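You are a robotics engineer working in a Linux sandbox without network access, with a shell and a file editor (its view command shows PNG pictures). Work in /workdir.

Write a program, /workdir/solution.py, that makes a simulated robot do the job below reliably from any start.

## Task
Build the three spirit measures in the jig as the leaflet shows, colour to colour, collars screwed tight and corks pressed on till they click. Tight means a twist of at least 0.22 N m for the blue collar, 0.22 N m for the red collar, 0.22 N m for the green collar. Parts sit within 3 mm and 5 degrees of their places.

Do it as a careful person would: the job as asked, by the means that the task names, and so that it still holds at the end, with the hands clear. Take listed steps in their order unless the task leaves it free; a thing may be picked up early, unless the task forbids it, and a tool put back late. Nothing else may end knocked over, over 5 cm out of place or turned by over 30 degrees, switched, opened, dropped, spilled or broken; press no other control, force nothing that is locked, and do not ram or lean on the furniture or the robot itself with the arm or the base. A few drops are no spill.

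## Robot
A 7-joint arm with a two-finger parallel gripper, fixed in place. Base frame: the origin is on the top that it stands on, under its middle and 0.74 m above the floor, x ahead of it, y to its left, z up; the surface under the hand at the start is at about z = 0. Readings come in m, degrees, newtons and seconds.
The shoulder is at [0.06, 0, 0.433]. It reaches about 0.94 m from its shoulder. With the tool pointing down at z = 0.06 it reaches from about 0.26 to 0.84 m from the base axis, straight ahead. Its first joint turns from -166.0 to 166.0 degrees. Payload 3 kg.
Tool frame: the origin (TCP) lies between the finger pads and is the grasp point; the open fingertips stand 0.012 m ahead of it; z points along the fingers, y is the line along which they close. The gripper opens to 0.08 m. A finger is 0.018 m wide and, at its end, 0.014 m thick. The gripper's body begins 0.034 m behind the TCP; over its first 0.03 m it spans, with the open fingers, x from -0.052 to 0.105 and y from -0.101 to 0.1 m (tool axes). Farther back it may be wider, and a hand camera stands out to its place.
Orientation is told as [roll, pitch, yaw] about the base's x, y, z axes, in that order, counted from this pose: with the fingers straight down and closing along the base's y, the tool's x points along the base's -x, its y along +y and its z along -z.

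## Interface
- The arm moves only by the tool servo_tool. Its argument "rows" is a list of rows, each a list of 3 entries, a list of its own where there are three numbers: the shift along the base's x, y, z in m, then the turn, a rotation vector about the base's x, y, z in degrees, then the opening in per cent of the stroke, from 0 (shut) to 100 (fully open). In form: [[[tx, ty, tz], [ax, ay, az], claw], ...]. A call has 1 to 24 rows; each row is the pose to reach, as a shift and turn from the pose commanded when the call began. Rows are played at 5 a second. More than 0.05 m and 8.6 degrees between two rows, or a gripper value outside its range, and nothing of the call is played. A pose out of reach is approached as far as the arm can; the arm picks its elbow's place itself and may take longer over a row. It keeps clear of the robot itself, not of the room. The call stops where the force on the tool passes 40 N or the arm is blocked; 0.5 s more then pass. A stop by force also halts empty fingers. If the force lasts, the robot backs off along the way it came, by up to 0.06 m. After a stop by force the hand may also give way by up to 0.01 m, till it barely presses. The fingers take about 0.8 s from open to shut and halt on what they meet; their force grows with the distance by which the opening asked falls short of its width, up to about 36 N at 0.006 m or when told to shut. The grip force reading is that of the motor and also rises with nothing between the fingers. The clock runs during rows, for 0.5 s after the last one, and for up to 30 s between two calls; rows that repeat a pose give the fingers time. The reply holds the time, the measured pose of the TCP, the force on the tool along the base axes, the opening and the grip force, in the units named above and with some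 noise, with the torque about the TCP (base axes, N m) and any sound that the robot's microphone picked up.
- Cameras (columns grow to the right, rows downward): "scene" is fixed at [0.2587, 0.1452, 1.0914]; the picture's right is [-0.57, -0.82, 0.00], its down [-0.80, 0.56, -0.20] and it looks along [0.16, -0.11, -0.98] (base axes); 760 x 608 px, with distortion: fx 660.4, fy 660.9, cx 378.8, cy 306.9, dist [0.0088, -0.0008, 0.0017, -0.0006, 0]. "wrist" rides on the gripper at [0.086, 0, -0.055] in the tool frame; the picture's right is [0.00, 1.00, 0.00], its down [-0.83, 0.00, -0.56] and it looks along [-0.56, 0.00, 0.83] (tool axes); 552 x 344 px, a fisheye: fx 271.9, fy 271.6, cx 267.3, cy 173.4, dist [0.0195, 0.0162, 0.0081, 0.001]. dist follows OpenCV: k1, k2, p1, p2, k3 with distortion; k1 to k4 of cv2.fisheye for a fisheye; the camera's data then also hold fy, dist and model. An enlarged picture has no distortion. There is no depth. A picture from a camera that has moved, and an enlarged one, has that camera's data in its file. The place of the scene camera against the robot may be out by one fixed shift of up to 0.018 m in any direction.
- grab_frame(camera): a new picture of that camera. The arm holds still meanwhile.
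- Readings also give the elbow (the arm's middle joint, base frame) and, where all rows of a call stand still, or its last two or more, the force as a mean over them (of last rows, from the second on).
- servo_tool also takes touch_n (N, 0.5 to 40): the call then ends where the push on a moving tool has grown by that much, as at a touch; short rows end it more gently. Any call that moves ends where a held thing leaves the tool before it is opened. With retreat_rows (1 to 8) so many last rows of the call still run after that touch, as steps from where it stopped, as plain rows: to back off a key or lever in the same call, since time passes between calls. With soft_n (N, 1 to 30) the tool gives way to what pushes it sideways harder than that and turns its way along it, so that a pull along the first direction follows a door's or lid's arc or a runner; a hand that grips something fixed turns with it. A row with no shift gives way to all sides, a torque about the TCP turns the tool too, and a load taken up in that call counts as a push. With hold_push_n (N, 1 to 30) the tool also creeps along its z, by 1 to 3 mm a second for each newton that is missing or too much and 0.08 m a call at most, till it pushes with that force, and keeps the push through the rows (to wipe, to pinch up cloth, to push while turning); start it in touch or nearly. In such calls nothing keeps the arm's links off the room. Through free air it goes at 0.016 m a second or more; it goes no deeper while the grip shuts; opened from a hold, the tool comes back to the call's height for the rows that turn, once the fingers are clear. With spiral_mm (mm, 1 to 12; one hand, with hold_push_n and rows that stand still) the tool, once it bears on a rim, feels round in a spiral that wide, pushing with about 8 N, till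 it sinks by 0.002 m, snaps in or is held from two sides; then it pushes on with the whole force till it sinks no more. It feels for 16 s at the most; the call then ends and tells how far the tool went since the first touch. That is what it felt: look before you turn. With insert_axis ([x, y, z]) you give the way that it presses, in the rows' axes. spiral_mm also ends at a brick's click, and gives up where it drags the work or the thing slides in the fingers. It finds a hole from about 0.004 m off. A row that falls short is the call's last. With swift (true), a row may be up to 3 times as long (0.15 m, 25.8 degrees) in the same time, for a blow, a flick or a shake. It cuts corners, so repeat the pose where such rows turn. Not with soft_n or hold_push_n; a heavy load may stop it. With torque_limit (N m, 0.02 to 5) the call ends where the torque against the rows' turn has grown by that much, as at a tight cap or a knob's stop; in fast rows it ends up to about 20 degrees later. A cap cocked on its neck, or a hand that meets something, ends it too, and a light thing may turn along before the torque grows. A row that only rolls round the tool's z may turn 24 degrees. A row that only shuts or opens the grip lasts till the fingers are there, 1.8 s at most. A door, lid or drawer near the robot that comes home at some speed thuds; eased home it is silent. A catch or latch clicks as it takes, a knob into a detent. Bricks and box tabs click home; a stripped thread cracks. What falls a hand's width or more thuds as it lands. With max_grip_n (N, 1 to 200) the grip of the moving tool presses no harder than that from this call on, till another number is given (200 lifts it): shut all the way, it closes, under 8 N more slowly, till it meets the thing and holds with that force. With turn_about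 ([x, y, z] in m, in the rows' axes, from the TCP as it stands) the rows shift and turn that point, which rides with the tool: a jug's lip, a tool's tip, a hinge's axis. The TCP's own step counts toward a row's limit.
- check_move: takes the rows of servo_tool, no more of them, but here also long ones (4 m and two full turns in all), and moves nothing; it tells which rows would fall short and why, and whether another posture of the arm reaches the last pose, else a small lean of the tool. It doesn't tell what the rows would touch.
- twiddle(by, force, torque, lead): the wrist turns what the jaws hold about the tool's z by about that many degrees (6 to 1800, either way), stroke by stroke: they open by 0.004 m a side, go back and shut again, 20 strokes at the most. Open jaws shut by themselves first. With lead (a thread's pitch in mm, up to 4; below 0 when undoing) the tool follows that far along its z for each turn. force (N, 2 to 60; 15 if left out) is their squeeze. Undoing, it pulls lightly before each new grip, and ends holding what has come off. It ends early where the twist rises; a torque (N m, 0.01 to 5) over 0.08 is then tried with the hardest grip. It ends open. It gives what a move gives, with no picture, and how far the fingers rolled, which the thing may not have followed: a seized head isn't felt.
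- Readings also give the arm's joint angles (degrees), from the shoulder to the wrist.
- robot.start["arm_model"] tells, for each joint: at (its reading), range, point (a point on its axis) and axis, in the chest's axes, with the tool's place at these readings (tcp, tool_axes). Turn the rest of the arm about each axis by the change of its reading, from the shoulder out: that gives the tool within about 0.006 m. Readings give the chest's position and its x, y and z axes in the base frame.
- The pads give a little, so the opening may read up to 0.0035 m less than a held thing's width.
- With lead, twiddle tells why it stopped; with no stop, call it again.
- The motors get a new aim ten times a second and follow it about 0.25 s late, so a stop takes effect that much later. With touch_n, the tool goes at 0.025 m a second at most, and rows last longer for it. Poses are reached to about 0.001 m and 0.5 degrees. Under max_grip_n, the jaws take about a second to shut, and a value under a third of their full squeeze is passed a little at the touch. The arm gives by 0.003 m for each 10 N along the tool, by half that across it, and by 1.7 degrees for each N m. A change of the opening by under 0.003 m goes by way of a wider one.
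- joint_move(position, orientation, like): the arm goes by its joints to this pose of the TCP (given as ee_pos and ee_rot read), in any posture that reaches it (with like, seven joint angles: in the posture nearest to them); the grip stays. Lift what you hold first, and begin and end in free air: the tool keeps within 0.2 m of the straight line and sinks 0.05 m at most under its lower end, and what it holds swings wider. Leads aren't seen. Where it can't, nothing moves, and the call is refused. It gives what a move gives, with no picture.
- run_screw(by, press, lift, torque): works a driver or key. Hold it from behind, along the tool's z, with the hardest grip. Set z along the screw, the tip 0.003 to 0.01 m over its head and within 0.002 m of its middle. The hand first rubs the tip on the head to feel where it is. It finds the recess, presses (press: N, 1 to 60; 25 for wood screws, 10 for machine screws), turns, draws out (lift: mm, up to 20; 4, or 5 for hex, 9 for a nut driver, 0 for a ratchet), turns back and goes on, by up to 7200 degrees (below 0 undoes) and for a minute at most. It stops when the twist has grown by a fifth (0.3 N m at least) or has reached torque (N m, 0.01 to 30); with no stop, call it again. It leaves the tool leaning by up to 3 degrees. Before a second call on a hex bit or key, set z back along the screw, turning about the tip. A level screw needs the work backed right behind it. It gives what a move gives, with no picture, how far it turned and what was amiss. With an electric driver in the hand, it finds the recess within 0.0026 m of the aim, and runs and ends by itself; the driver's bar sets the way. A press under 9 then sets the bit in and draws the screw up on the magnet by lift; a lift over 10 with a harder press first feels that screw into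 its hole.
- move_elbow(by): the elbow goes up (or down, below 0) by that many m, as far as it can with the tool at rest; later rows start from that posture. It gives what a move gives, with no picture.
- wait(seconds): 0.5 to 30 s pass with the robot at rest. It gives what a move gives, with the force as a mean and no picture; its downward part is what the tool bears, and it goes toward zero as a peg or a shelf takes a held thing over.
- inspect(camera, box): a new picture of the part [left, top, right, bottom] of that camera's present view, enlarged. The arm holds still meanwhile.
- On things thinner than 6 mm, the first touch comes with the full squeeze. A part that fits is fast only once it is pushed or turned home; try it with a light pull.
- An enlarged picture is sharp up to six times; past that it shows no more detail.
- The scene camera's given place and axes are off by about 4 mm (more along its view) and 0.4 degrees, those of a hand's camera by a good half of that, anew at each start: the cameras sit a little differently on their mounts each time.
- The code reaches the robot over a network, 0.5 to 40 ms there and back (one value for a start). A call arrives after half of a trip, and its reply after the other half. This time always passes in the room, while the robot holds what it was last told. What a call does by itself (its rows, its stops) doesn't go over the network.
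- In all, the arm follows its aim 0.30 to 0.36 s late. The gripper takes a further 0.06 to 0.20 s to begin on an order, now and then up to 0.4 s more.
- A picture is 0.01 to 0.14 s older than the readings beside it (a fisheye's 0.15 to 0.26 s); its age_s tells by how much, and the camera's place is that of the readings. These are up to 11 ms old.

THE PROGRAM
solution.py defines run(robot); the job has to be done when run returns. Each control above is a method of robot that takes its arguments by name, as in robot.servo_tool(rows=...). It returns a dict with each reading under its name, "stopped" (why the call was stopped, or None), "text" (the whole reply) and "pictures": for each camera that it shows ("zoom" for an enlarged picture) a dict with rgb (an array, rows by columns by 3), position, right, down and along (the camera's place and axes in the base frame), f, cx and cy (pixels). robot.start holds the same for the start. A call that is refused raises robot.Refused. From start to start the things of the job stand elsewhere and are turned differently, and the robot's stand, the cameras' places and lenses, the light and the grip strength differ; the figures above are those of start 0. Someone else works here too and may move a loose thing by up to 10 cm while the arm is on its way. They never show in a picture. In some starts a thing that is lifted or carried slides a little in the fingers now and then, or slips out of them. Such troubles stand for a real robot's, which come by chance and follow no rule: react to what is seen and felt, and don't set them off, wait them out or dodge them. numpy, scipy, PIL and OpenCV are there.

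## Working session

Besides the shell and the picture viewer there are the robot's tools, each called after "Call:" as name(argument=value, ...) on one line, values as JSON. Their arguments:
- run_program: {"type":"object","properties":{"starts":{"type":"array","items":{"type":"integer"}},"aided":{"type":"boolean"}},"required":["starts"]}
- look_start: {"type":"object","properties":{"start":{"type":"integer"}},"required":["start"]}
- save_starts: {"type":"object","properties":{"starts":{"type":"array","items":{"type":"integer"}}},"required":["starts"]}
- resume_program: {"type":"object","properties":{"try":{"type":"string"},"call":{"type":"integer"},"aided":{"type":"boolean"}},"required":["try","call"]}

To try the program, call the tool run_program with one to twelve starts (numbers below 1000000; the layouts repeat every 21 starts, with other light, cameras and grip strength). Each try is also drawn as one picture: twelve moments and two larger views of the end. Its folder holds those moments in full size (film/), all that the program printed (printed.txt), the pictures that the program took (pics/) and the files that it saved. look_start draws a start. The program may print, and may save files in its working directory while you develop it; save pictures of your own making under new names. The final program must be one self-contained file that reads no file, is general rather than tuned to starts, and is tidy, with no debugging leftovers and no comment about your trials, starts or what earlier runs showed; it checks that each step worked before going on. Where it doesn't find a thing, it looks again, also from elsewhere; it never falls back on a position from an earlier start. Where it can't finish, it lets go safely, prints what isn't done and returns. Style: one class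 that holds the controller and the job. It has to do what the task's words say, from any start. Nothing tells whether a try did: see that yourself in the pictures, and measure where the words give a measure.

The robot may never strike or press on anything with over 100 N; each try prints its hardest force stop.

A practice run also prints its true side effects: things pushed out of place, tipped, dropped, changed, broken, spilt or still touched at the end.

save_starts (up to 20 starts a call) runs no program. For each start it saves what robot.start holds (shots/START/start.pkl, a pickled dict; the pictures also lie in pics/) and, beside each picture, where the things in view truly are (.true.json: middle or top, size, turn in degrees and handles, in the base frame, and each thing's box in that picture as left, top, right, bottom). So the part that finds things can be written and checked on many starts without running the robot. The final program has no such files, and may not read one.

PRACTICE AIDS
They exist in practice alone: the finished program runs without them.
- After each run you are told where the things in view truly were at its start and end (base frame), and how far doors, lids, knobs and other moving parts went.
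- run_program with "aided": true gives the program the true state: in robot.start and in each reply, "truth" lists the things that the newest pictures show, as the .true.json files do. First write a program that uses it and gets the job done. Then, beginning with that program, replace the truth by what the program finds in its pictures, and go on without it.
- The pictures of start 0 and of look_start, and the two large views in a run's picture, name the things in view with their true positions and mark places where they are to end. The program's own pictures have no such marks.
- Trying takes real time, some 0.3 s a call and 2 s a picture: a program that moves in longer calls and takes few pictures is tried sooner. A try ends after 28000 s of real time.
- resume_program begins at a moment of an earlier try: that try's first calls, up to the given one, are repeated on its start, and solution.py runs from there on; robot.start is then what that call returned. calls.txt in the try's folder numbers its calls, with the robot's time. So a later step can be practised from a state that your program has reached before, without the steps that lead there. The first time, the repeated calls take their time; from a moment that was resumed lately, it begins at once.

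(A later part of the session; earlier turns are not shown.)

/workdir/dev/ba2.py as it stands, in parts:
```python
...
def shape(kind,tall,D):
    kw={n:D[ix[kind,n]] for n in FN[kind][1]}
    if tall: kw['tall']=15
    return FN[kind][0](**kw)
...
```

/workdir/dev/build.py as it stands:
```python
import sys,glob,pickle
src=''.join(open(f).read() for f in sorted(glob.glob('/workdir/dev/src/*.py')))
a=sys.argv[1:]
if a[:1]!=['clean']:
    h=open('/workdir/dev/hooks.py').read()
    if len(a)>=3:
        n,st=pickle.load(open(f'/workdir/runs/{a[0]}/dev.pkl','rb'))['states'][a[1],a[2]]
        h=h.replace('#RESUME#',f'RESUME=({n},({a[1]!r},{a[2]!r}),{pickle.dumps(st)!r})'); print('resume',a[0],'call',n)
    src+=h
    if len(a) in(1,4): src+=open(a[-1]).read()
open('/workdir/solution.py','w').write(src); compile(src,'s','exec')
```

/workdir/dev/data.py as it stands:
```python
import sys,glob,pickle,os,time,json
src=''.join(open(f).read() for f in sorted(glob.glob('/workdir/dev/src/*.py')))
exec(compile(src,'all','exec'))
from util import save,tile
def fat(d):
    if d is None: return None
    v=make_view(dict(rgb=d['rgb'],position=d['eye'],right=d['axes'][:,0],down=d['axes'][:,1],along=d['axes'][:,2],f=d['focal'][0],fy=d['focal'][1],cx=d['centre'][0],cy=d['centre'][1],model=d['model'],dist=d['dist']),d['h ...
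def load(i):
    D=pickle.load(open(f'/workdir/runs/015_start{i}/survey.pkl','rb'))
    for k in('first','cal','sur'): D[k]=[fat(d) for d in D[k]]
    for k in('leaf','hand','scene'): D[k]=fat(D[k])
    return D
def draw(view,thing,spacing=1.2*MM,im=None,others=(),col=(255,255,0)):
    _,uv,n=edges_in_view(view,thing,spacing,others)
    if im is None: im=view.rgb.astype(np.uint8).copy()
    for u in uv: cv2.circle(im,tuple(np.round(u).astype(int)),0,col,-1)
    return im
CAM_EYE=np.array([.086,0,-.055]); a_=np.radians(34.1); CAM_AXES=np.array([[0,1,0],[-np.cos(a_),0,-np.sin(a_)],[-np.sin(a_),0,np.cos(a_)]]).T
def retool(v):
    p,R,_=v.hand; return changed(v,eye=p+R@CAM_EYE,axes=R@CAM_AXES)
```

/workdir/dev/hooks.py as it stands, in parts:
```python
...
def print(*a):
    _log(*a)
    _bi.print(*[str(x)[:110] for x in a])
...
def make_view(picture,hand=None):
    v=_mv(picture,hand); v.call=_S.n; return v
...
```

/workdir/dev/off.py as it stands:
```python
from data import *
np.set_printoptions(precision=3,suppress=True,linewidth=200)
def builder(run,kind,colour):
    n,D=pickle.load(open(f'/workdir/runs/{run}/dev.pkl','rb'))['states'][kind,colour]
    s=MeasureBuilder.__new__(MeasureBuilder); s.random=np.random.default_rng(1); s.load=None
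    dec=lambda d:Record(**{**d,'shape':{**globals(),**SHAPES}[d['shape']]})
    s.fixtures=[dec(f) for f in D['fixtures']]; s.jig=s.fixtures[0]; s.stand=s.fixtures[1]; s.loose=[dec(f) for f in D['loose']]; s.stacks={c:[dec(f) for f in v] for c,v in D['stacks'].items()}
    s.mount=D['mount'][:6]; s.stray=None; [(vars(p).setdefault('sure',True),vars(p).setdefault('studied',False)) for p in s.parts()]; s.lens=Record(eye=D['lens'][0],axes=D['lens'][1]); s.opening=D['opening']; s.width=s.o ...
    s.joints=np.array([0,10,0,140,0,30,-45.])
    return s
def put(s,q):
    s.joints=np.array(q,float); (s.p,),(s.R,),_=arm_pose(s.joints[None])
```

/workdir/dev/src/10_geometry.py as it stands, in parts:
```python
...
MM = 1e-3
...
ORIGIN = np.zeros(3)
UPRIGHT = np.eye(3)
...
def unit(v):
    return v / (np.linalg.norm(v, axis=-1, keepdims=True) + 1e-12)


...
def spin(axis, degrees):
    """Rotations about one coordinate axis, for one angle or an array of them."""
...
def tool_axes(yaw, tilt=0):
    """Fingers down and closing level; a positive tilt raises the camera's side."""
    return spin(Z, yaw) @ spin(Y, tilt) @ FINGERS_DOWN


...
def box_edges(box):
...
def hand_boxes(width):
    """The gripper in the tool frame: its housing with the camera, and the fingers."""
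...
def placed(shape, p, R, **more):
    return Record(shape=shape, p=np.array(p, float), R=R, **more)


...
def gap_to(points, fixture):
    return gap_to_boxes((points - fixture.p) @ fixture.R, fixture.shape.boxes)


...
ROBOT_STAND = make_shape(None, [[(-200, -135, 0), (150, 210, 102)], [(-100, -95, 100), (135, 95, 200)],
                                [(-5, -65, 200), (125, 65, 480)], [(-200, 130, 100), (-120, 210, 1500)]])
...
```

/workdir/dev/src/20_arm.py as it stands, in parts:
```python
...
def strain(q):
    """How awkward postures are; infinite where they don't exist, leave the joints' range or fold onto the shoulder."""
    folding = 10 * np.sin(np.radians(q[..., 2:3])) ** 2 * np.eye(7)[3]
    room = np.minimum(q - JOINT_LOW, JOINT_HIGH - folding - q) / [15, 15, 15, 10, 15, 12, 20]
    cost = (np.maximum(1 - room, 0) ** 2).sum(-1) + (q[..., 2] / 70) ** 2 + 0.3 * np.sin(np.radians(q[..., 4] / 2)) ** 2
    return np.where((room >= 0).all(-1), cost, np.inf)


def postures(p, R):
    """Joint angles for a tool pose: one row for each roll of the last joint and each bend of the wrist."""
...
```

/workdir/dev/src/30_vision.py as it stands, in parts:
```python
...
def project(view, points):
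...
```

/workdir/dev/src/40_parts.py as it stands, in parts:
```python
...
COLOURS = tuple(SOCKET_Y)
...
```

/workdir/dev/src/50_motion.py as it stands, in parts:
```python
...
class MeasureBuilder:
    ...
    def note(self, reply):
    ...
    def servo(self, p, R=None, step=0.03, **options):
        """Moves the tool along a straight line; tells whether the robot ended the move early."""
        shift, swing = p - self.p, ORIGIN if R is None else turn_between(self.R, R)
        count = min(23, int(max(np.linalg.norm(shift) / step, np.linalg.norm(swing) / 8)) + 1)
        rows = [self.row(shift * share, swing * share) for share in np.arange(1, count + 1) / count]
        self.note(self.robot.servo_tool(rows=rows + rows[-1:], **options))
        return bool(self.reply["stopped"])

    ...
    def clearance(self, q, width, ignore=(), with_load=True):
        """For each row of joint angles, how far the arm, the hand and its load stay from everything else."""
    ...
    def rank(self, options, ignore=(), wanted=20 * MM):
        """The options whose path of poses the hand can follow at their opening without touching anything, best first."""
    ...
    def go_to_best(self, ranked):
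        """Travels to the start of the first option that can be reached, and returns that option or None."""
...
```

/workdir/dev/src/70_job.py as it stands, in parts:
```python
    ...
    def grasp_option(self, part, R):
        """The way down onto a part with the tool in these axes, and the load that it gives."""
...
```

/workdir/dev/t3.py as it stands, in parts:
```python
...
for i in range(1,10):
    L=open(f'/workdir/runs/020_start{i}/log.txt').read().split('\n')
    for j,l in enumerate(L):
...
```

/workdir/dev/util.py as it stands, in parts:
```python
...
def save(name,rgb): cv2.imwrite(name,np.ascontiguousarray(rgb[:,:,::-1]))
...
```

```bash
cd /workdir/runs; awk '/===== red tube/,/===== green tube/' 022_start3/log.txt | cut -c1-300; echo; grep "] loose" 022_start5/log.txt; awk '/===== red collar/,/EOF/' 022_start5/log.txt | cut -c1-300 | grep -v "no way\|  at \["
```

```text
[301 616] ===== red tube call 301
[303 625]     way fetch 70 cost 4.6 gap 32 tilt 0 fall 0 [-57  24  17 154 114  -7  25]
[306 627]     recognise tube None 0.70 [-0.5  0.   0. ]
[306 627]     fit042 sight_part tube p [ 214.4 -224.7    0. ] d [-0.1 -0.1  0. ] rot [0. 0. 0.] sup 0.72
[313 642] joint_move STOP None thud [0.4538, -0.0366, 0.2876] [-0.6, 0.5, 0.7] 0.0
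[313 642] red tube: the tube is not in the fingers
[314 642]     at [ 0.454 -0.037  0.288] 0.0
[325 660]     candidates 3 ['tube'] 29 ['tube  [375, -16, 26] lean 90 0.33', 'tube  [423, 16, 26] lean 90 0.30', 'tube  [436, -116, 18] lean 90 0.30', 'tube  [486, 6, 26] lean 90 0.29'] lowest [0.21, 0.21, 0.2, 0.2, 0.18, 0.18] unsure [] 51s
[338 712]     fit043 study tube p [353.4 -41.5  22.1] d [-5.6 -9.7 -3.9] rot [-7.6  7.7  8.5] sup 0.20
[338 712]     search_pose study 3 tube  [366, -24, 18] lean 101 sup 0.20 21s
[349 754]     fit044 study tube p [427.9  -8.3  47.8] d [20.5 -9.1 21.8] rot [ 0.6 91.7  1.3] sup 0.29
[349 754]     search_pose study 3 tube  [427, 8, 33] lean 134 sup 0.29 23s
[359 795]     fit045 study tube p [502.9  -6.8  24.8] d [ 1.6  2.4 -1.2] rot [-8.7 -9.3  0.4] sup 0.22
[359 795]     search_pose study 3 tube  [488, 8, 20] lean 103 sup 0.22 23s
[385 853]     candidates 8 ['tube'] 45 ['tube  [619, 201, 18] lean 90 0.52', 'tube  [618, 202, 18] lean 90 0.50', 'tube  [565, -196, 18] lean 90 0.44', 'tube  [313, -231, 22] lean 0 0.33'] lowest [0.25, 0.25, 0.24, 0.24, 0.24, 0.23] unsure [] 58s
[395 900]     fit046 study tube p [605.9 183.4  18.1] d [-1.8  1.1  0.1] rot [ 0.   0.  -4.1] sup 0.70
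[395 900]     search_pose study 3 tube  [618, 202, 18] lean 90 sup 0.70 20s
[395 900]       truth sight tube [0.618, 0.202, 0.018] yaw 146.0 tilt 90
[397 932]     way fetch 24 cost 4.2 gap 25 tilt 32 fall 0 [ 29  57  -4  82 -13  70 -23]
[405 948]     way deliver 5 cost 0.6 gap 20 tilt 57 fall 0 [   0   17  -12  134   30   84 -167]
[407 949]     fit047 measure_load tube p [29.8 -0.  28.1] d [-0.1 -0.   0.1] rot [-0.  -0.1  0. ] sup 0.77
[407 949]     fit048 measure_body body p [400.  25.   8.] d [0.2 0.1 0. ] rot [-0.   0.1 -0. ] sup 0.96
[414 962] servo_tool STOP stopped in row 4: touch None [0.4057, 0.0197, 0.1153] [-1.7, -0.3, 1.7] 0.035
[414 962]   let go tube  [400, 25, 97] lean 0 force [-1.7, -0.3, 1.7] w 0.035
[419 967]     fit049 glance_at tube p [400.2  25.2  74.7] d [ 0.2  0.1 -0.3] rot [-0.1  0.1 -0. ] sup 0.55
[419 967] ===== green tube call 419

[49 107] loose 19 [('seal', None, [642, 308], 0.93), ('seal', None, [686, 247], 0.93), ('seal', None, [596, -69], 0.92), ('spacer', None, [412, -117], 0.91), ('collar', 'red', [264, 104], 0.88), ('collar', 'blue', [128, -267], 0.88), ('collar', 'green', [184, -21], 0.87), ('cork', 'red', [348, -336], 0.8), ('body', 'green', [636, 152], 0.8), ('body', 'blue', [571, 43], 0.79), ('cork', 'green', [507, -151], 0.78), ('plunger', None, [458, -52], 0.76), ('plunger', None, [565, 200], 0.75), ('cork', 'blue', [417, -206], 0.75), ('body', 'red', [782, 21], 0.75), ('plunger', None, [508, 174], 0.74), ('tube', None, [185, -205], 0.7), ('tube', None, [276, -311], 0.67), ('tube', None, [80, -410], 0.65)]
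[423 1012] ===== red collar call 423
[426 1021]     way fetch 33 cost 3.9 gap 16 tilt 0 fall 0 [ -24   32   26  159 -123   16  -98]
[429 1024]     recognise collar red 0.81 [ 0.  -0.4  0. ]
[429 1024]     fit059 sight_part collar p [263.8 103.7   0. ] d [ 0.1 -0.   0. ] rot [0. 0. 0.] sup 0.74
[436 1046]     way deliver 36 cost 2.4 gap 38 tilt 0 fall 0 [  39   17  -49  143 -152  -28  -59]
[438 1047]     fit060 measure_load collar p [-0.7  0.1 14.3] d [-0.1  0.1 -0.1] rot [-0.  0. -0.] sup 0.89
[438 1047]     fit061 measure_body body p [363.7 -10.9   8. ] d [-0.1 -0.2  0. ] rot [ 0.   0.  -0.2] sup 0.71
[440 1052] servo_tool STOP stopped in row 10: touch None [0.3652, -0.0102, 0.1518] [-0.2, 0.3, 1.4] 0.0427
[440 1052]   let go collar red [365, -11, 145] lean 0 force [-0.2, 0.3, 1.4] w 0.0427
[445 1057]     fit062 glance_at collar p [364.  -11.3 136.5] d [-0.1 -0.4  2.5] rot [ 0.2 -2.1  0. ] sup 0.54
[446 1060]     way tighten 32 cost 3.0 gap 40 tilt 0 fall 0 [  37   18  -47  143 -150  -27  -56]
[467 1184] twiddle STOP the twist at the wrist rose to the torque asked for None [0.3646, -0.0097, 0.148] [0.1, 0.3, -0.1] 0.0643
[467 1184]   twiddle stopped: the twist at the wrist rose to the torque asked for [0.3646, -0.0097, 0.148]
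[472 1205] twiddle STOP the twist at the wrist rose to the torque asked for None [0.3648, -0.0113, 0.149] [0.3, -0.1, 0.2] 0.066
[472 1205]   twiddle stopped: the twist at the wrist rose to the torque asked for [0.3648, -0.0113, 0.149]
[473 1206]   turned 1260
[475 1208]     fit063 glance_at collar p [364.2 -10.9 133.4] d [ 0.1  0.1 -0.6] rot [ 0.1  0.1 -0. ] sup 0.65
[475 1208] ===== green collar call 475
[478 1219] servo_tool SHORT ['out of reach, approached as far as the arm can: row 3 (row 3: joint 5, 6 at its end (1 is at the shoulder); short by 0.008 m and 0.0 degrees)'] [51.2, 11.1, -58.9, 142.3, -162.0, -33.1, -21.7]
[481 1230] servo_tool SHORT ['out of reach, approached as far as the arm can: row 1 (row 1: joint 5, 6 at its end (1 is at the shoulder); short by 0.019 m and 0.0 degrees)'] [51.7, 10.3, -59.4, 142.5, -162.7, -32.9, -21.1]
[484 1241] servo_tool SHORT ['out of reach, approached as far as the arm can: row 1 (row 1: joint 5, 6 at its end (1 is at the shoulder); short by 0.017 m and 1.0 degrees)'] [54.4, 9.0, -61.4, 142.8, -164.7, -32.6, -18.8]
[487 1252] servo_tool SHORT ['out of reach, approached as far as the arm can: row 1 (row 1: joint 5, 6 at its end (1 is at the shoulder); short by 0.016 m and 1.0 degrees)'] [57.9, 8.4, -65.0, 143.1, -164.8, -32.6, -18.9]
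[490 1262] servo_tool SHORT ['out of reach, approached as far as the arm can: row 1 (row 1: joint 5, 6 at its end (1 is at the shoulder); short by 0.019 m and 0.0 degrees)'] [58.8, 8.4, -65.9, 143.0, -164.8, -32.8, -18.9]
[493 1273] servo_tool SHORT ['out of reach, approached as far as the arm can: row 1 (row 1: joint 5, 6 at its end (1 is at the shoulder); short by 0.019 m and 0.0 degrees)'] [63.0, 8.4, -70.1, 143.5, -164.6, -32.5, -19.1]
[496 1284] servo_tool SHORT ['out of reach, approached as far as the arm can: row 1 (row 1: joint 5, 6 at its end (1 is at the shoulder); short by 0.019 m and 0.0 degrees)'] [63.1, 8.3, -70.2, 143.4, -164.8, -32.7, -18.9]
[499 1294] servo_tool SHORT ['out of reach, approached as far as the arm can: row 1 (row 1: joint 5, 6 at its end (1 is at the shoulder); short by 0.02 m and 0.0 degrees)'] [64.0, 8.2, -71.1, 143.3, -164.8, -32.8, -18.8]
[502 1306] servo_tool SHORT ['out of reach, approached as far as the arm can: row 1 (row 1: joint 5, 6 at its end (1 is at the shoulder); short by 0.019 m and 0.0 degrees)'] [64.9, 8.2, -72.0, 143.3, -164.8, -33.0, -18.8]
[505 1316] servo_tool SHORT ['out of reach, approached as far as the arm can: row 1 (row 1: joint 5, 6 at its end (1 is at the shoulder); short by 0.019 m and 0.0 degrees)'] [66.1, 7.8, -73.4, 143.6, -164.8, -32.5, -19.0]
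[505 1316] ===== blue cork call 505
[509 1327]     way fetch 36 cost 2.0 gap 29 tilt 0 fall 0 [-37  29   3 148 -21   4 -14]
[512 1330]     recognise cork blue 0.82 [-0.4 -0.4  0. ]
[512 1330]     fit064 sight_part cork p [ 416.7 -206.2    0. ] d [-0.1 -0.2  0. ] rot [0. 0. 0.] sup 0.88
[515 1338] blue cork: the cork is not in the fingers
[527 1354]     candidates 3 ['cork'] 14 ['cork blue [477, -206, 15] lean 0 0.83', 'cork blue [416, -304, 11] lean 98 0.08', 'cork red [335, -142, 11] lean 98 0.07', 'cork green [318, -163, 19] lean 98 0.06'] lowest [] unsure [] 50s
[537 1401]     fit065 study cork p [ 477.  -205.5   -0.2] d [-0.1  0.5 -0.2] rot [-0.1 -0.   0. ] sup 0.93
[537 1401]     search_pose study 3 cork blue [477, -205, 15] lean 0 sup 0.93 14s
[537 1401]       truth blue cork [0.477, -0.205, 0.015] yaw 59.0 tilt 0
[538 1419]     way fetch 7 cost 0.6 gap 17 tilt 0 fall 0 [-29  32   2 139  -6   9  40]
[544 1431]     way deliver 36 cost 0.4 gap 24 tilt 0 fall 0 [  7   1   2 161   1  19  73]
[546 1432]     fit066 measure_load cork p [ 0.8  0.1 26.8] d [ 0.2  0.1 -0.3] rot [ 0.1 -0.1  0. ] sup 0.98
[546 1432]     fit067 measure_body body p [431.7  56.3   8. ] d [-0.2 -0.4  0. ] rot [0.1 0.1 0.1] sup 0.74
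[548 1437] servo_tool STOP None snap [0.4332, 0.056, 0.1606] [-3.0, 0.0, 16.5] 0.0175
[548 1437]   let go cork blue [433, 57, 149] lean 0 force [-3.0, 0.0, 16.5] w 0.0175
[553 1442]     fit068 glance_at cork p [431.9  56.2 133.7] d [0.2 0.1 0.2] rot [-0.1  0.1 -0. ] sup 0.94
[553 1442] ===== red cork call 553
[555 1448]     way fetch 22 cost 3.9 gap 19 tilt 0 fall 0 [-42  30  -4 143  16   7  88]
[558 1450]     recognise cork red 0.82 [-0.4  0.4  0. ]
[558 1450]     fit069 sight_part cork p [ 347.8 -336.9    0. ] d [-0.   0.1  0. ] rot [0. 0. 0.] sup 0.88
[566 1471]     way deliver 11 cost 3.4 gap 49 tilt 0 fall 0 [ -41   14   45  143  159  -29 -143]
[568 1472]     fit070 measure_load cork p [ 0.1  0.  27.1] d [0.  0.  0.3] rot [ 0.3 -0.1 -0. ] sup 0.93
[568 1472]     fit071 measure_body body p [364.3 -11.2   8. ] d [ 0.5 -0.3  0. ] rot [-0.   0.1  0. ] sup 0.63
[571 1478] servo_tool STOP None snap [0.3652, -0.0112, 0.1757] [-2.8, 2.1, 15.7] 0.0183
[571 1478]   let go cork red [365, -11, 164] lean 0 force [-2.8, 2.1, 15.7] w 0.0183
[576 1483]     fit072 glance_at cork p [364.8 -10.9 148.7] d [-0.   0.3  0.2] rot [-0.1 -0.3 -0. ] sup 0.91
[579 1486] servo_tool SHORT ['out of reach, approached as far as the arm can: row 2 (row 2: joint 5, 6 at its end (1 is at the shoulder); short by 0.01 m and 0.0 degrees)'] [-52.0, 11.2, 54.6, 141.6, 163.8, -33.0, -149.6]
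[579 1486] Not done: green collar, green cork
```

```bash
cd /workdir/runs/022_start5; ls film | head -20; python - <<'E'
import cv2,glob,numpy as np
a=cv2.imread('/workdir/shots/5/pics/000_scene.png'); f=sorted(glob.glob('film/*')); b=cv2.imread(f[-1]); print(a.shape,b.shape)
b=cv2.resize(b,(int(b.shape[1]*a.shape[0]/b.shape[0]),a.shape[0])); cv2.imwrite('/tmp/a.png',np.hstack([a,b]))
E
grep -h "no way" log.txt | head -3; cd /workdir/dev; cat > t7.py <<'E'
from off import *
for i in range(10):
    import ast
    for run in (f'022_start{i}',f'020_start{i}',f'018_start{i}'):
        try: L=[l for l in open(f'/workdir/runs/{run}/log.txt') if '] loose' in l][0]; break
        except Exception: pass
    P=ast.literal_eval(L[L.index('[('):]); st=placed(ROBOT_STAND,ORIGIN,UPRIGHT)
    r=sorted((round(float(gap_to(np.array([*p[2],5])*MM,st))*1e3),p[0],p[2]) for p in P); far=max((round(np.hypot(p[2][0]-60,p[2][1])),p[0]) for p in P)
    print(i,r[:3],far)
E
python t7.py
```

```text
00_0s.png
01_35s.png
02_82s.png
03_145s.png
04_224s.png
05_365s.png
06_455s.png
07_627s.png
08_861s.png
09_1132s.png
10_1270s.png
11_1486s.png
(608, 760, 3) (400, 640, 3)
[80 202] REFUSED joint_move it found no way there; nothing moved [-23.8, 14.1, 30.9, 126.1, 104.6, -1.7, -75.1] [ -40.   -1.   50.  147.  160.  -29. -127.]
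[104 275] REFUSED joint_move it found no way there; nothing moved [-16.4, 8.7, 7.1, 137.6, -87.3, 14.9, -52.6] [ -35.   -8.   -7.  165. -143.  -13.   -6.]
[475 1208]     no way fetch 0
0 [(108, 'spacer', [170, -241]), (124, 'tube', [274, -135]), (161, 'collar', [311, 171])] (803, 'plunger')
1 [(94, 'tube', [244, 21]), (108, 'collar', [258, -72]), (200, 'collar', [349, -153])] (846, 'body')
2 [(66, 'cork', [184, -192]), (89, 'cork', [239, 74]), (140, 'cork', [290, 112])] (825, 'seal')
3 [(111, 'tube', [215, -225]), (127, 'collar', [277, -145]), (130, 'collar', [150, -265])] (798, 'body')
4 [(39, 'seal', [23, 249]), (93, 'seal', [71, 303]), (97, 'body', [-146, 307])] (623, 'cork')
5 [(34, 'collar', [184, -21]), (78, 'tube', [185, -205]), (114, 'collar', [264, 104])] (722, 'body')
6 [(44, 'plunger', [149, 254]), (91, 'collar', [241, -43]), (110, 'cork', [193, -236])] (740, 'plunger')
7 [(61, 'collar', [130, -196]), (71, 'tube', [221, 37]), (115, 'tube', [233, -214])] (753, 'seal')
8 [(38, 'tube', [155, 248]), (145, 'spacer', [283, -194]), (151, 'collar', [301, -44])] (869, 'body')
9 [(62, 'cork', [212, 63]), (64, 'spacer', [149, 274]), (76, 'tube', [226, 175])] (823, 'body')
```

View /tmp/a.png

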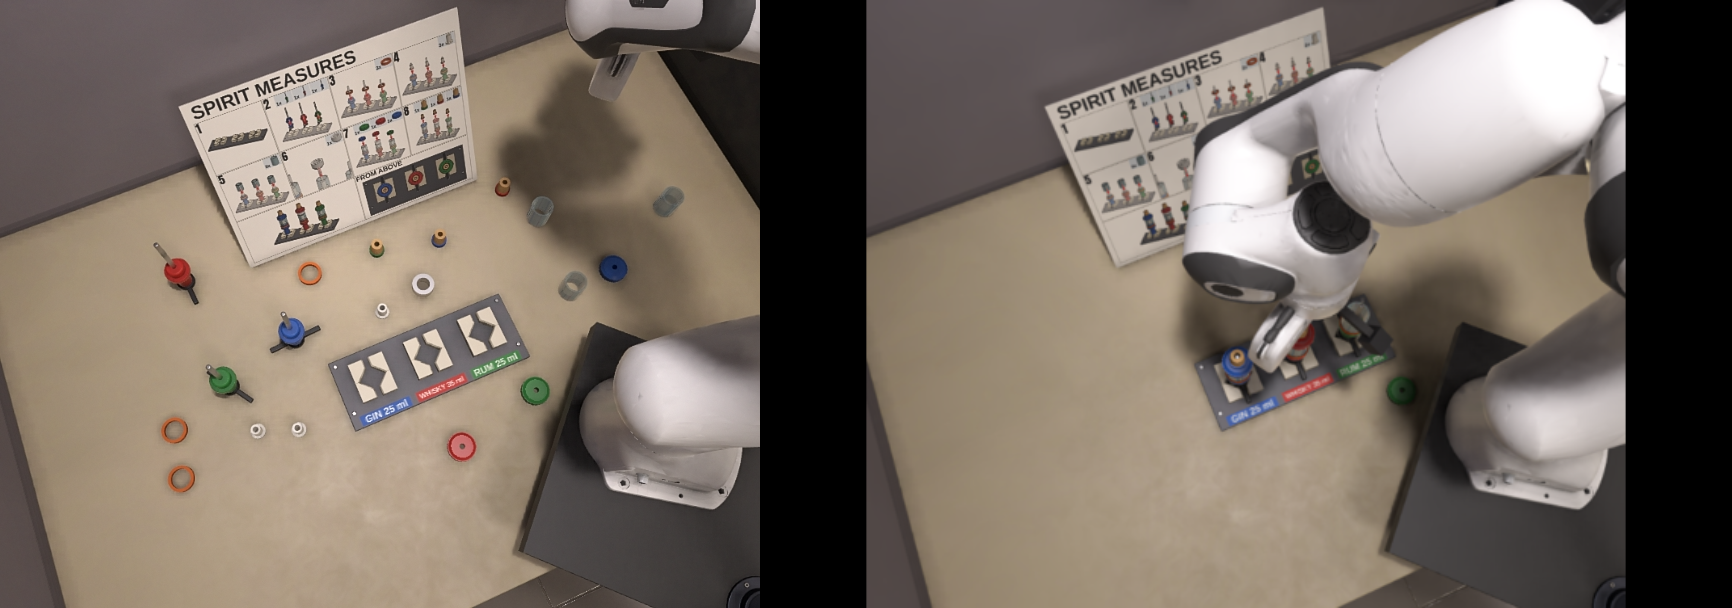

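```bash
cd /workdir/dev; cat > t8.py <<'E'
from off import *
s=builder('022_start5','collar','green')
part=[p for p in s.loose if p.kind=='collar'][0]; print(part.p)
full=s.stacks
for name,st in (('empty',{c:[] for c in COLOURS}),('built',full)):
    s.stacks=st; print(name)
    for tilt in (-20,-12,0,6,12,17,22,27,32,39,46,52):
        row=''
        for yaw in range(0,360,10):
            o=s.grasp_option(part,tool_axes(yaw,tilt))
            q=np.stack([postures(p,R) for p,R in o.path]); c=strain(q).max(0)
            if not np.isfinite(c.min()):
                row+='   .' if not np.isfinite(strain(q[-1]).min()) else '   ,'; continue
            g=max(s.clearance(q[:,k],o.opening,[part],False).min() for k in np.argsort(c)[:1])
            row+='%4.0f'%(g*1e3)
        print('%3d'%tilt,row)
E
python t8.py; cat base2.py | head -40
```

```text
[ 0.184 -0.021  0.   ]
empty
-20    .   .   .   ,   , -58 -50 -50 -50 -50 -50 -50 -50 -47 -38 -28 -13  -6  -1  -6 -13 -28 -38 -47 -50 -50 -50 -50 -50 -50   ,   ,   .   .   .   .
-12    .   .   .   ,   ,   , -50 -50 -50 -50 -50 -50 -50 -49 -42 -31 -21 -14  -9 -14 -21 -31 -42 -49 -50 -50 -50 -50 -50 -50   ,   ,   .   .   .   .
  0  -48 -48 -48 -44 -48 -50 -50 -50 -50 -50 -50 -50 -50 -48 -47 -38 -29 -24 -19 -24 -31 -38 -48 -50 -50 -50 -50 -50 -50 -50 -50 -48 -48 -48 -48 -48
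  6  -47 -47 -47 -37 -45 -50 -50 -50 -50 -50 -50 -50   ,   ,   ,   ,   ,   ,   ,   ,   ,   , -47 -49 -49 -50 -50 -50 -50 -50 -50 -50 -45 -47 -47 -47
 12  -47 -47 -47 -40 -42 -49 -50 -50 -50 -50 -50 -50   ,   ,   .   .   .   .   .   .   .   ,   , -48 -50 -50 -50 -50 -50 -50 -50 -49 -42 -46 -47 -47
 17  -47 -49 -47 -40 -40 -47 -50 -50 -50 -50 -50 -50   ,   ,   .   .   .   .   .   .   .   ,   , -50 -50 -50 -50 -50 -50 -50 -50 -47 -40 -42 -47 -49
 22  -40 -41 -40 -36 -37 -46 -50 -50 -51 -51 -51 -58 -51   ,   ,   .   .   .   .   .   ,   ,   , -59 -51 -51 -51 -51 -51 -50 -50 -46 -37 -36 -40 -41
 27  -33 -34 -33 -30 -34 -45 -49 -50 -50 -50 -50 -54 -83-100   ,   ,   ,   .   ,   ,   ,-100 -83 -59 -52 -50 -50 -50 -50 -50 -49 -45 -34 -30 -33 -34
 32  -24 -26 -26 -23 -32 -44 -48 -49 -51 -51 -51 -51 -77-104-104   ,   ,   ,   ,   , -68-113 -85 -55 -51 -51 -51 -51 -49 -49 -48 -44 -32 -23 -26 -26
 39  -12 -14 -14 -13 -28 -41 -46 -50 -51 -53 -56 -56 -73-108-114 -83 -97 -97 -97 -83 -83 -69 -51 -51 -51 -51 -51 -51 -51 -50 -46 -41 -28 -13 -14 -14
 46    1  -1  -1  -9 -24 -38 -46 -47 -59 -59 -79 -79 -94-113-109-109-100-100-100-100 -83 -59 -51 -51 -51 -51 -51 -51 -49 -47 -46 -38 -24  -9  -1  -1
 52   -2  -2  -2  -5 -21 -35 -47 -50 -51 -51 -77 -74-104-112-111-108-105-105-105-105 -78 -52 -51 -51 -51 -51 -51 -50 -50 -48 -47 -35 -21  -5  -2  -3
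built
-20    .   .   .   ,   , -58 -50 -50 -50 -50 -50 -50 -50 -47 -38 -28 -20 -17 -58  -6 -13 -28 -38 -47 -50 -50 -50 -50 -50 -50   ,   ,   .   .   .   .
-12    .   .   .   ,   ,   , -50 -50 -50 -50 -50 -50 -50 -49 -42 -31 -21 -22 -21 -14 -21 -31 -42 -49 -50 -50 -50 -50 -50 -50   ,   ,   .   .   .   .
  0  -48 -48 -48 -44 -48 -50 -50 -50 -50 -50 -50 -50 -50 -48 -47 -38 -29 -24 -19 -24 -31 -38 -48 -50 -50 -50 -50 -50 -50 -50 -50 -48 -48 -48 -48 -48
  6  -47 -47 -47 -37 -45 -50 -50 -50 -50 -50 -50 -50   ,   ,   ,   ,   ,   ,   ,   ,   ,   , -47 -49 -49 -50 -50 -50 -50 -50 -50 -50 -45 -47 -47 -47
 12  -47 -47 -47 -40 -42 -49 -50 -50 -50 -50 -50 -50   ,   ,   .   .   .   .   .   .   .   ,   , -48 -50 -50 -50 -50 -50 -50 -50 -49 -42 -46 -47 -47
 17  -47 -49 -47 -40 -40 -47 -50 -50 -50 -50 -50 -50   ,   ,   .   .   .   .   .   .   .   ,   , -50 -50 -50 -50 -50 -50 -50 -50 -47 -40 -42 -47 -49
 22  -62 -48 -40 -36 -37 -46 -50 -50 -51 -51 -51 -58 -51   ,   ,   .   .   .   .   .   ,   ,   , -59 -51 -51 -51 -51 -51 -50 -50 -46 -37 -36 -40 -43
 27  -60 -60 -42 -30 -34 -45 -49 -50 -50 -50 -50 -54 -83-100   ,   ,   ,   .   ,   ,   ,-100 -83 -59 -52 -50 -50 -50 -50 -50 -49 -45 -34 -30 -33 -51
 32  -60 -63 -43 -23 -32 -44 -48 -49 -51 -51 -51 -51 -77-104-104   ,   ,   ,   ,   , -68-113 -85 -55 -51 -51 -51 -51 -49 -49 -48 -44 -42 -39 -26 -43
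 39  -17 -19 -23 -16 -28 -41 -46 -50 -51 -53 -56 -56 -73-108-114 -83 -97 -97 -97 -83 -83 -69 -51 -51 -51 -51 -51 -51 -51 -50 -46 -41 -28 -39 -36 -22
 46  -41 -39 -26 -16 -24 -38 -46 -47 -59 -59 -79 -79 -94-113-109-109-100-100-100-100 -83 -59 -51 -51 -51 -51 -51 -51 -49 -47 -46 -38 -31 -40 -36 -29
 52  -57 -54 -29 -16 -21 -35 -47 -50 -51 -51 -77 -74-104-112-111-108-105-105-105-105 -78 -52 -51 -51 -51 -51 -51 -50 -50 -48 -47 -35 -32 -32 -32 -38
MOUNT=np.r_[np.array([-0.85,2.03,0.80])*MM,np.radians([0.29,0.053,-0.38])]
JIG=jig_shape(-63.75,49.3,150.5,7.25,94,32,28.9,20.9,-61.2,-47.9,42.4)
JP=np.array([0.3983,0.02555,0]); JY=-45.2
def shoot(b,P,k):
    v=remounted(make_view(b.zoom_at('wrist',b.wcam(),P,k)),MOUNT); v.hand=(b.p.copy(),b.R.copy(),b.r['gripper_width']); return v
cnt=[0]
def fit(b,v,name,p,R,sig,tag='',**k):
    f=fit_pose([v],SHAPES[name],np.array(p,float),R,sig,reaches=(25,16,10,6,4,3,2.5),**k)
    cnt[0]+=1; cv2.imwrite(f'fit{cnt[0]:02d}_{name}.png',draw(v,SHAPES[name],f.p,f.R)[:,:,::-1])
    print('  fit',cnt[0],tag,name,np.round(f.p*1000,2),'d',np.round((f.p-p)*1000,2),'rot',np.round(Rot.from_matrix(f.R).as_rotvec(degrees=True),2),'sup %.2f'%f.support)
    return f
def pick(b,name,xy,h,gz,yaw,R=np.eye(3),k=3):
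    P=np.r_[xy,0]; z=b.p[2]
    b.move([xy[0],xy[1],z],pose(yaw),claw=80); b.move([xy[0],xy[1],h+0.04],hold=2)
    f=fit(b,shoot(b,P+[0,0,min(h/2,0.04)],k),name,P,R,[.003,.003,0,0,0,.05 if 'body' in name else 0],'table')
    b.move(f.p+[0,0,h+0.02]); b.move(f.p+[0,0,gz],step=0.02,hold=1); b.show('down')
    b.grip(0); b.show('shut')
    off=b.R.T@(f.p-b.p); Rr=b.R.T@f.R
    b.move(b.p+[0,0,0.03],hold=2); b.show('lift')
    return off,Rr
def inhand(b,name,off,Rr,h,k=2.2):
    p=b.p+b.R@off
    f=fit(b,shoot(b,p+[0,0,min(h/2,0.04)],k),name,p,b.R@Rr,[.002,.002,.002,.05,.05,.05 if 'body' in name else 0],'hand')
    return b.R.T@(f.p-b.p),b.R.T@f.R
def thread(b,name,xy,h,gz,yaw,S,low):
    off,Rr=pick(b,name,xy,h,gz,yaw)
    top=S[2]+0.164
    b.move([b.p[0],b.p[1],top+0.015+gz]); b.move([S[0],S[1],b.p[2]],pose(-45),hold=2)
    off,Rr=inhand(b,name,off,Rr,h)
    f=fit(b,shoot(b,S+[0,0,0.08],2.5),'tall body',S,about_z(JY+90),[.001,.001,.001,.01,.01,0],'stack')
    t=f.p+f.R@[0,0,0.164]
    b.move(t+[0,0,0.004]-b.R@off,hold=1); b.show('over')
    b.move(np.r_[(t-b.R@off)[:2],low],step=0.005,touch_n=3); b.show('in')
    return off
def check(b,name,S,z):
    b.move([S[0],S[1],S[2]+0.20],hold=2)
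    fit(b,shoot(b,S+[0,0,z+0.01],3.5),name,S+[0,0,z],np.eye(3),[.001,.001,.003,.05,.05,0],'seated')
def settle(b,T,tol=0.0004):
    log=[]
    for i in range(15):
```

```bash
cd /workdir/dev; cat > exp2.py <<'E'
def EXPERIMENT(b):
    scene=make_view(b.robot.grab_frame(camera='scene')['pictures']['scene']); out=[]
    b.servo(np.r_[b.p[:2],0.45])
    for side in('y','x','-x'):
        opts=[]
        for d in (0.45,0.5,0.55):
          for dx,dy in((0,0),(.1,0),(-.1,0),(0,.1),(0,-.1)):
            c=scene.eye+d*unit(scene.axes@[dx,dy,0.5]); u=unit(scene.eye-c)
            for yaw in range(0,360,20):
                for sg in(1,-1):
                    z=unit(np.cross(u,spin(Z,yaw)@[1,0,0]))
                    if side=='y': y=sg*u; R=np.column_stack([np.cross(y,z),y,z])
                    else: x=u*(1 if side=='x' else -1); R=np.column_stack([x,np.cross(z,x),z])
                    opts.append(Record(path=[(c-R@[0.03,0,-0.06],R)],opening=0.08,cost=d,c=c))
        w=b.go_to_best(b.rank(opts,wanted=0.08))
        if w is None: print('none',side); continue
        b.note(b.robot.wait(seconds=1)); uv=project(scene,w.c); h=170 if side!='y' else 150
        box=[int(x) for x in(*np.clip(uv-h,0,None),*np.minimum(uv+h,scene.size))]
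        pic=b.robot.inspect(camera='scene',box=box)['pictures']['zoom']; out.append((side,pic,b.p,b.R,b.width))
    _pk.dump(out,open('hand.pkl','wb'))
E
python build.py exp2.py
```

```text
(no output)
```

Call:
run_program(starts=[5])

```text
start 5: the program ran to its end; ended at 41 s after 13 calls; force stops 0; side effects: none; picture: runs/023_start5/film.png
truly, at the start (base frame, m): blue valve body middle [0.572, 0.043, 0.075], turned 139.0 degrees; seal ring middle [0.596, -0.069, 0.004], turned -111.0 degrees; plunger middle [0.508, 0.174, 0.013], turned -64.0 degrees; sight tube middle [0.08, -0.41, 0.022], turned 12.0 degrees; red valve body middle [0.781, 0.02, 0.082], turned -130.0 degrees; seal ring middle [0.686, 0.247, 0.004], turned 131.0 degrees; plunger middle [0.459, -0.053, 0.013], turned -54.0 degrees; sight tube middle [0.185, -0.204, 0.022], turned 63.0 degrees; spacer ring middle [0.413, -0.117, 0.011], turned -98.0 degrees; green valve body middle [0.637, 0.152, 0.075], turned -101.0 degrees; seal ring middle [0.643, 0.308, 0.004], turned -40.0 degrees; plunger middle [0.566, 0.199, 0.013], turned -167.0 degrees; sight tube middle [0.276, -0.311, 0.022], turned 173.0 degrees; blue collar middle [0.129, -0.266, 0.007], turned 9.0 degrees; blue cork middle [0.417, -0.206, 0.015], turned 52.0 degrees; red collar middle [0.264, 0.104, 0.007], turned 34.0 degrees
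truly, at the end (base frame, m): blue valve body middle [0.572, 0.043, 0.075], turned 139.0 degrees; seal ring middle [0.596, -0.069, 0.004], turned -111.0 degrees; plunger middle [0.508, 0.174, 0.013], turned -64.0 degrees; sight tube middle [0.08, -0.41, 0.022], turned 12.0 degrees; red valve body middle [0.781, 0.02, 0.082], turned -130.0 degrees; seal ring middle [0.686, 0.247, 0.004], turned 131.0 degrees; plunger middle [0.459, -0.053, 0.013], turned -54.0 degrees; sight tube middle [0.185, -0.204, 0.022], turned 63.0 degrees; spacer ring middle [0.413, -0.117, 0.011], turned -98.0 degrees; green valve body middle [0.637, 0.152, 0.075], turned -101.0 degrees; seal ring middle [0.643, 0.308, 0.004], turned -40.0 degrees; plunger middle [0.566, 0.199, 0.013], turned -167.0 degrees; sight tube middle [0.276, -0.311, 0.022], turned 173.0 degrees; blue collar middle [0.129, -0.266, 0.007], turned 9.0 degrees; blue cork middle [0.417, -0.206, 0.015], turned 52.0 degrees; red collar middle [0.264, 0.104, 0.007], turned 34.0 degrees
real 46 s cpu 24
```

```bash
cd /workdir/dev; cat > t9.py <<'E'
from data import *
D=pickle.load(open('/workdir/runs/023_start5/hand.pkl','rb')); ims=[]
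for side,pic,p,R,w in D:
    v=make_view(pic); im=cv2.resize((255*(v.rgb/255)**0.6).astype(np.uint8),None,fx=1.5,fy=1.5,interpolation=cv2.INTER_CUBIC); raw=im.copy()
    for b in hand_boxes(w):
        for e in box_edges(b):
            u=(project(v,e@R.T+p)*1.5).astype(int); cv2.line(im,tuple(u[0]),tuple(u[1]),(255,255,0),1)
    print(side,v.size,p); ims.append((raw,im))
h=min(a.shape[0] for a,b in ims)
save('/tmp/a.png',np.hstack(ims[0])); save('/tmp/b.png',np.hstack([b[:h] for a,b in ims[1:]]))
E
python t9.py
```

```text
y [760 607] [0.4342 0.1145 0.6506]
x [760 607] [0.3948 0.0816 0.6255]
-x [760 607] [0.3843 0.1087 0.6775]
```

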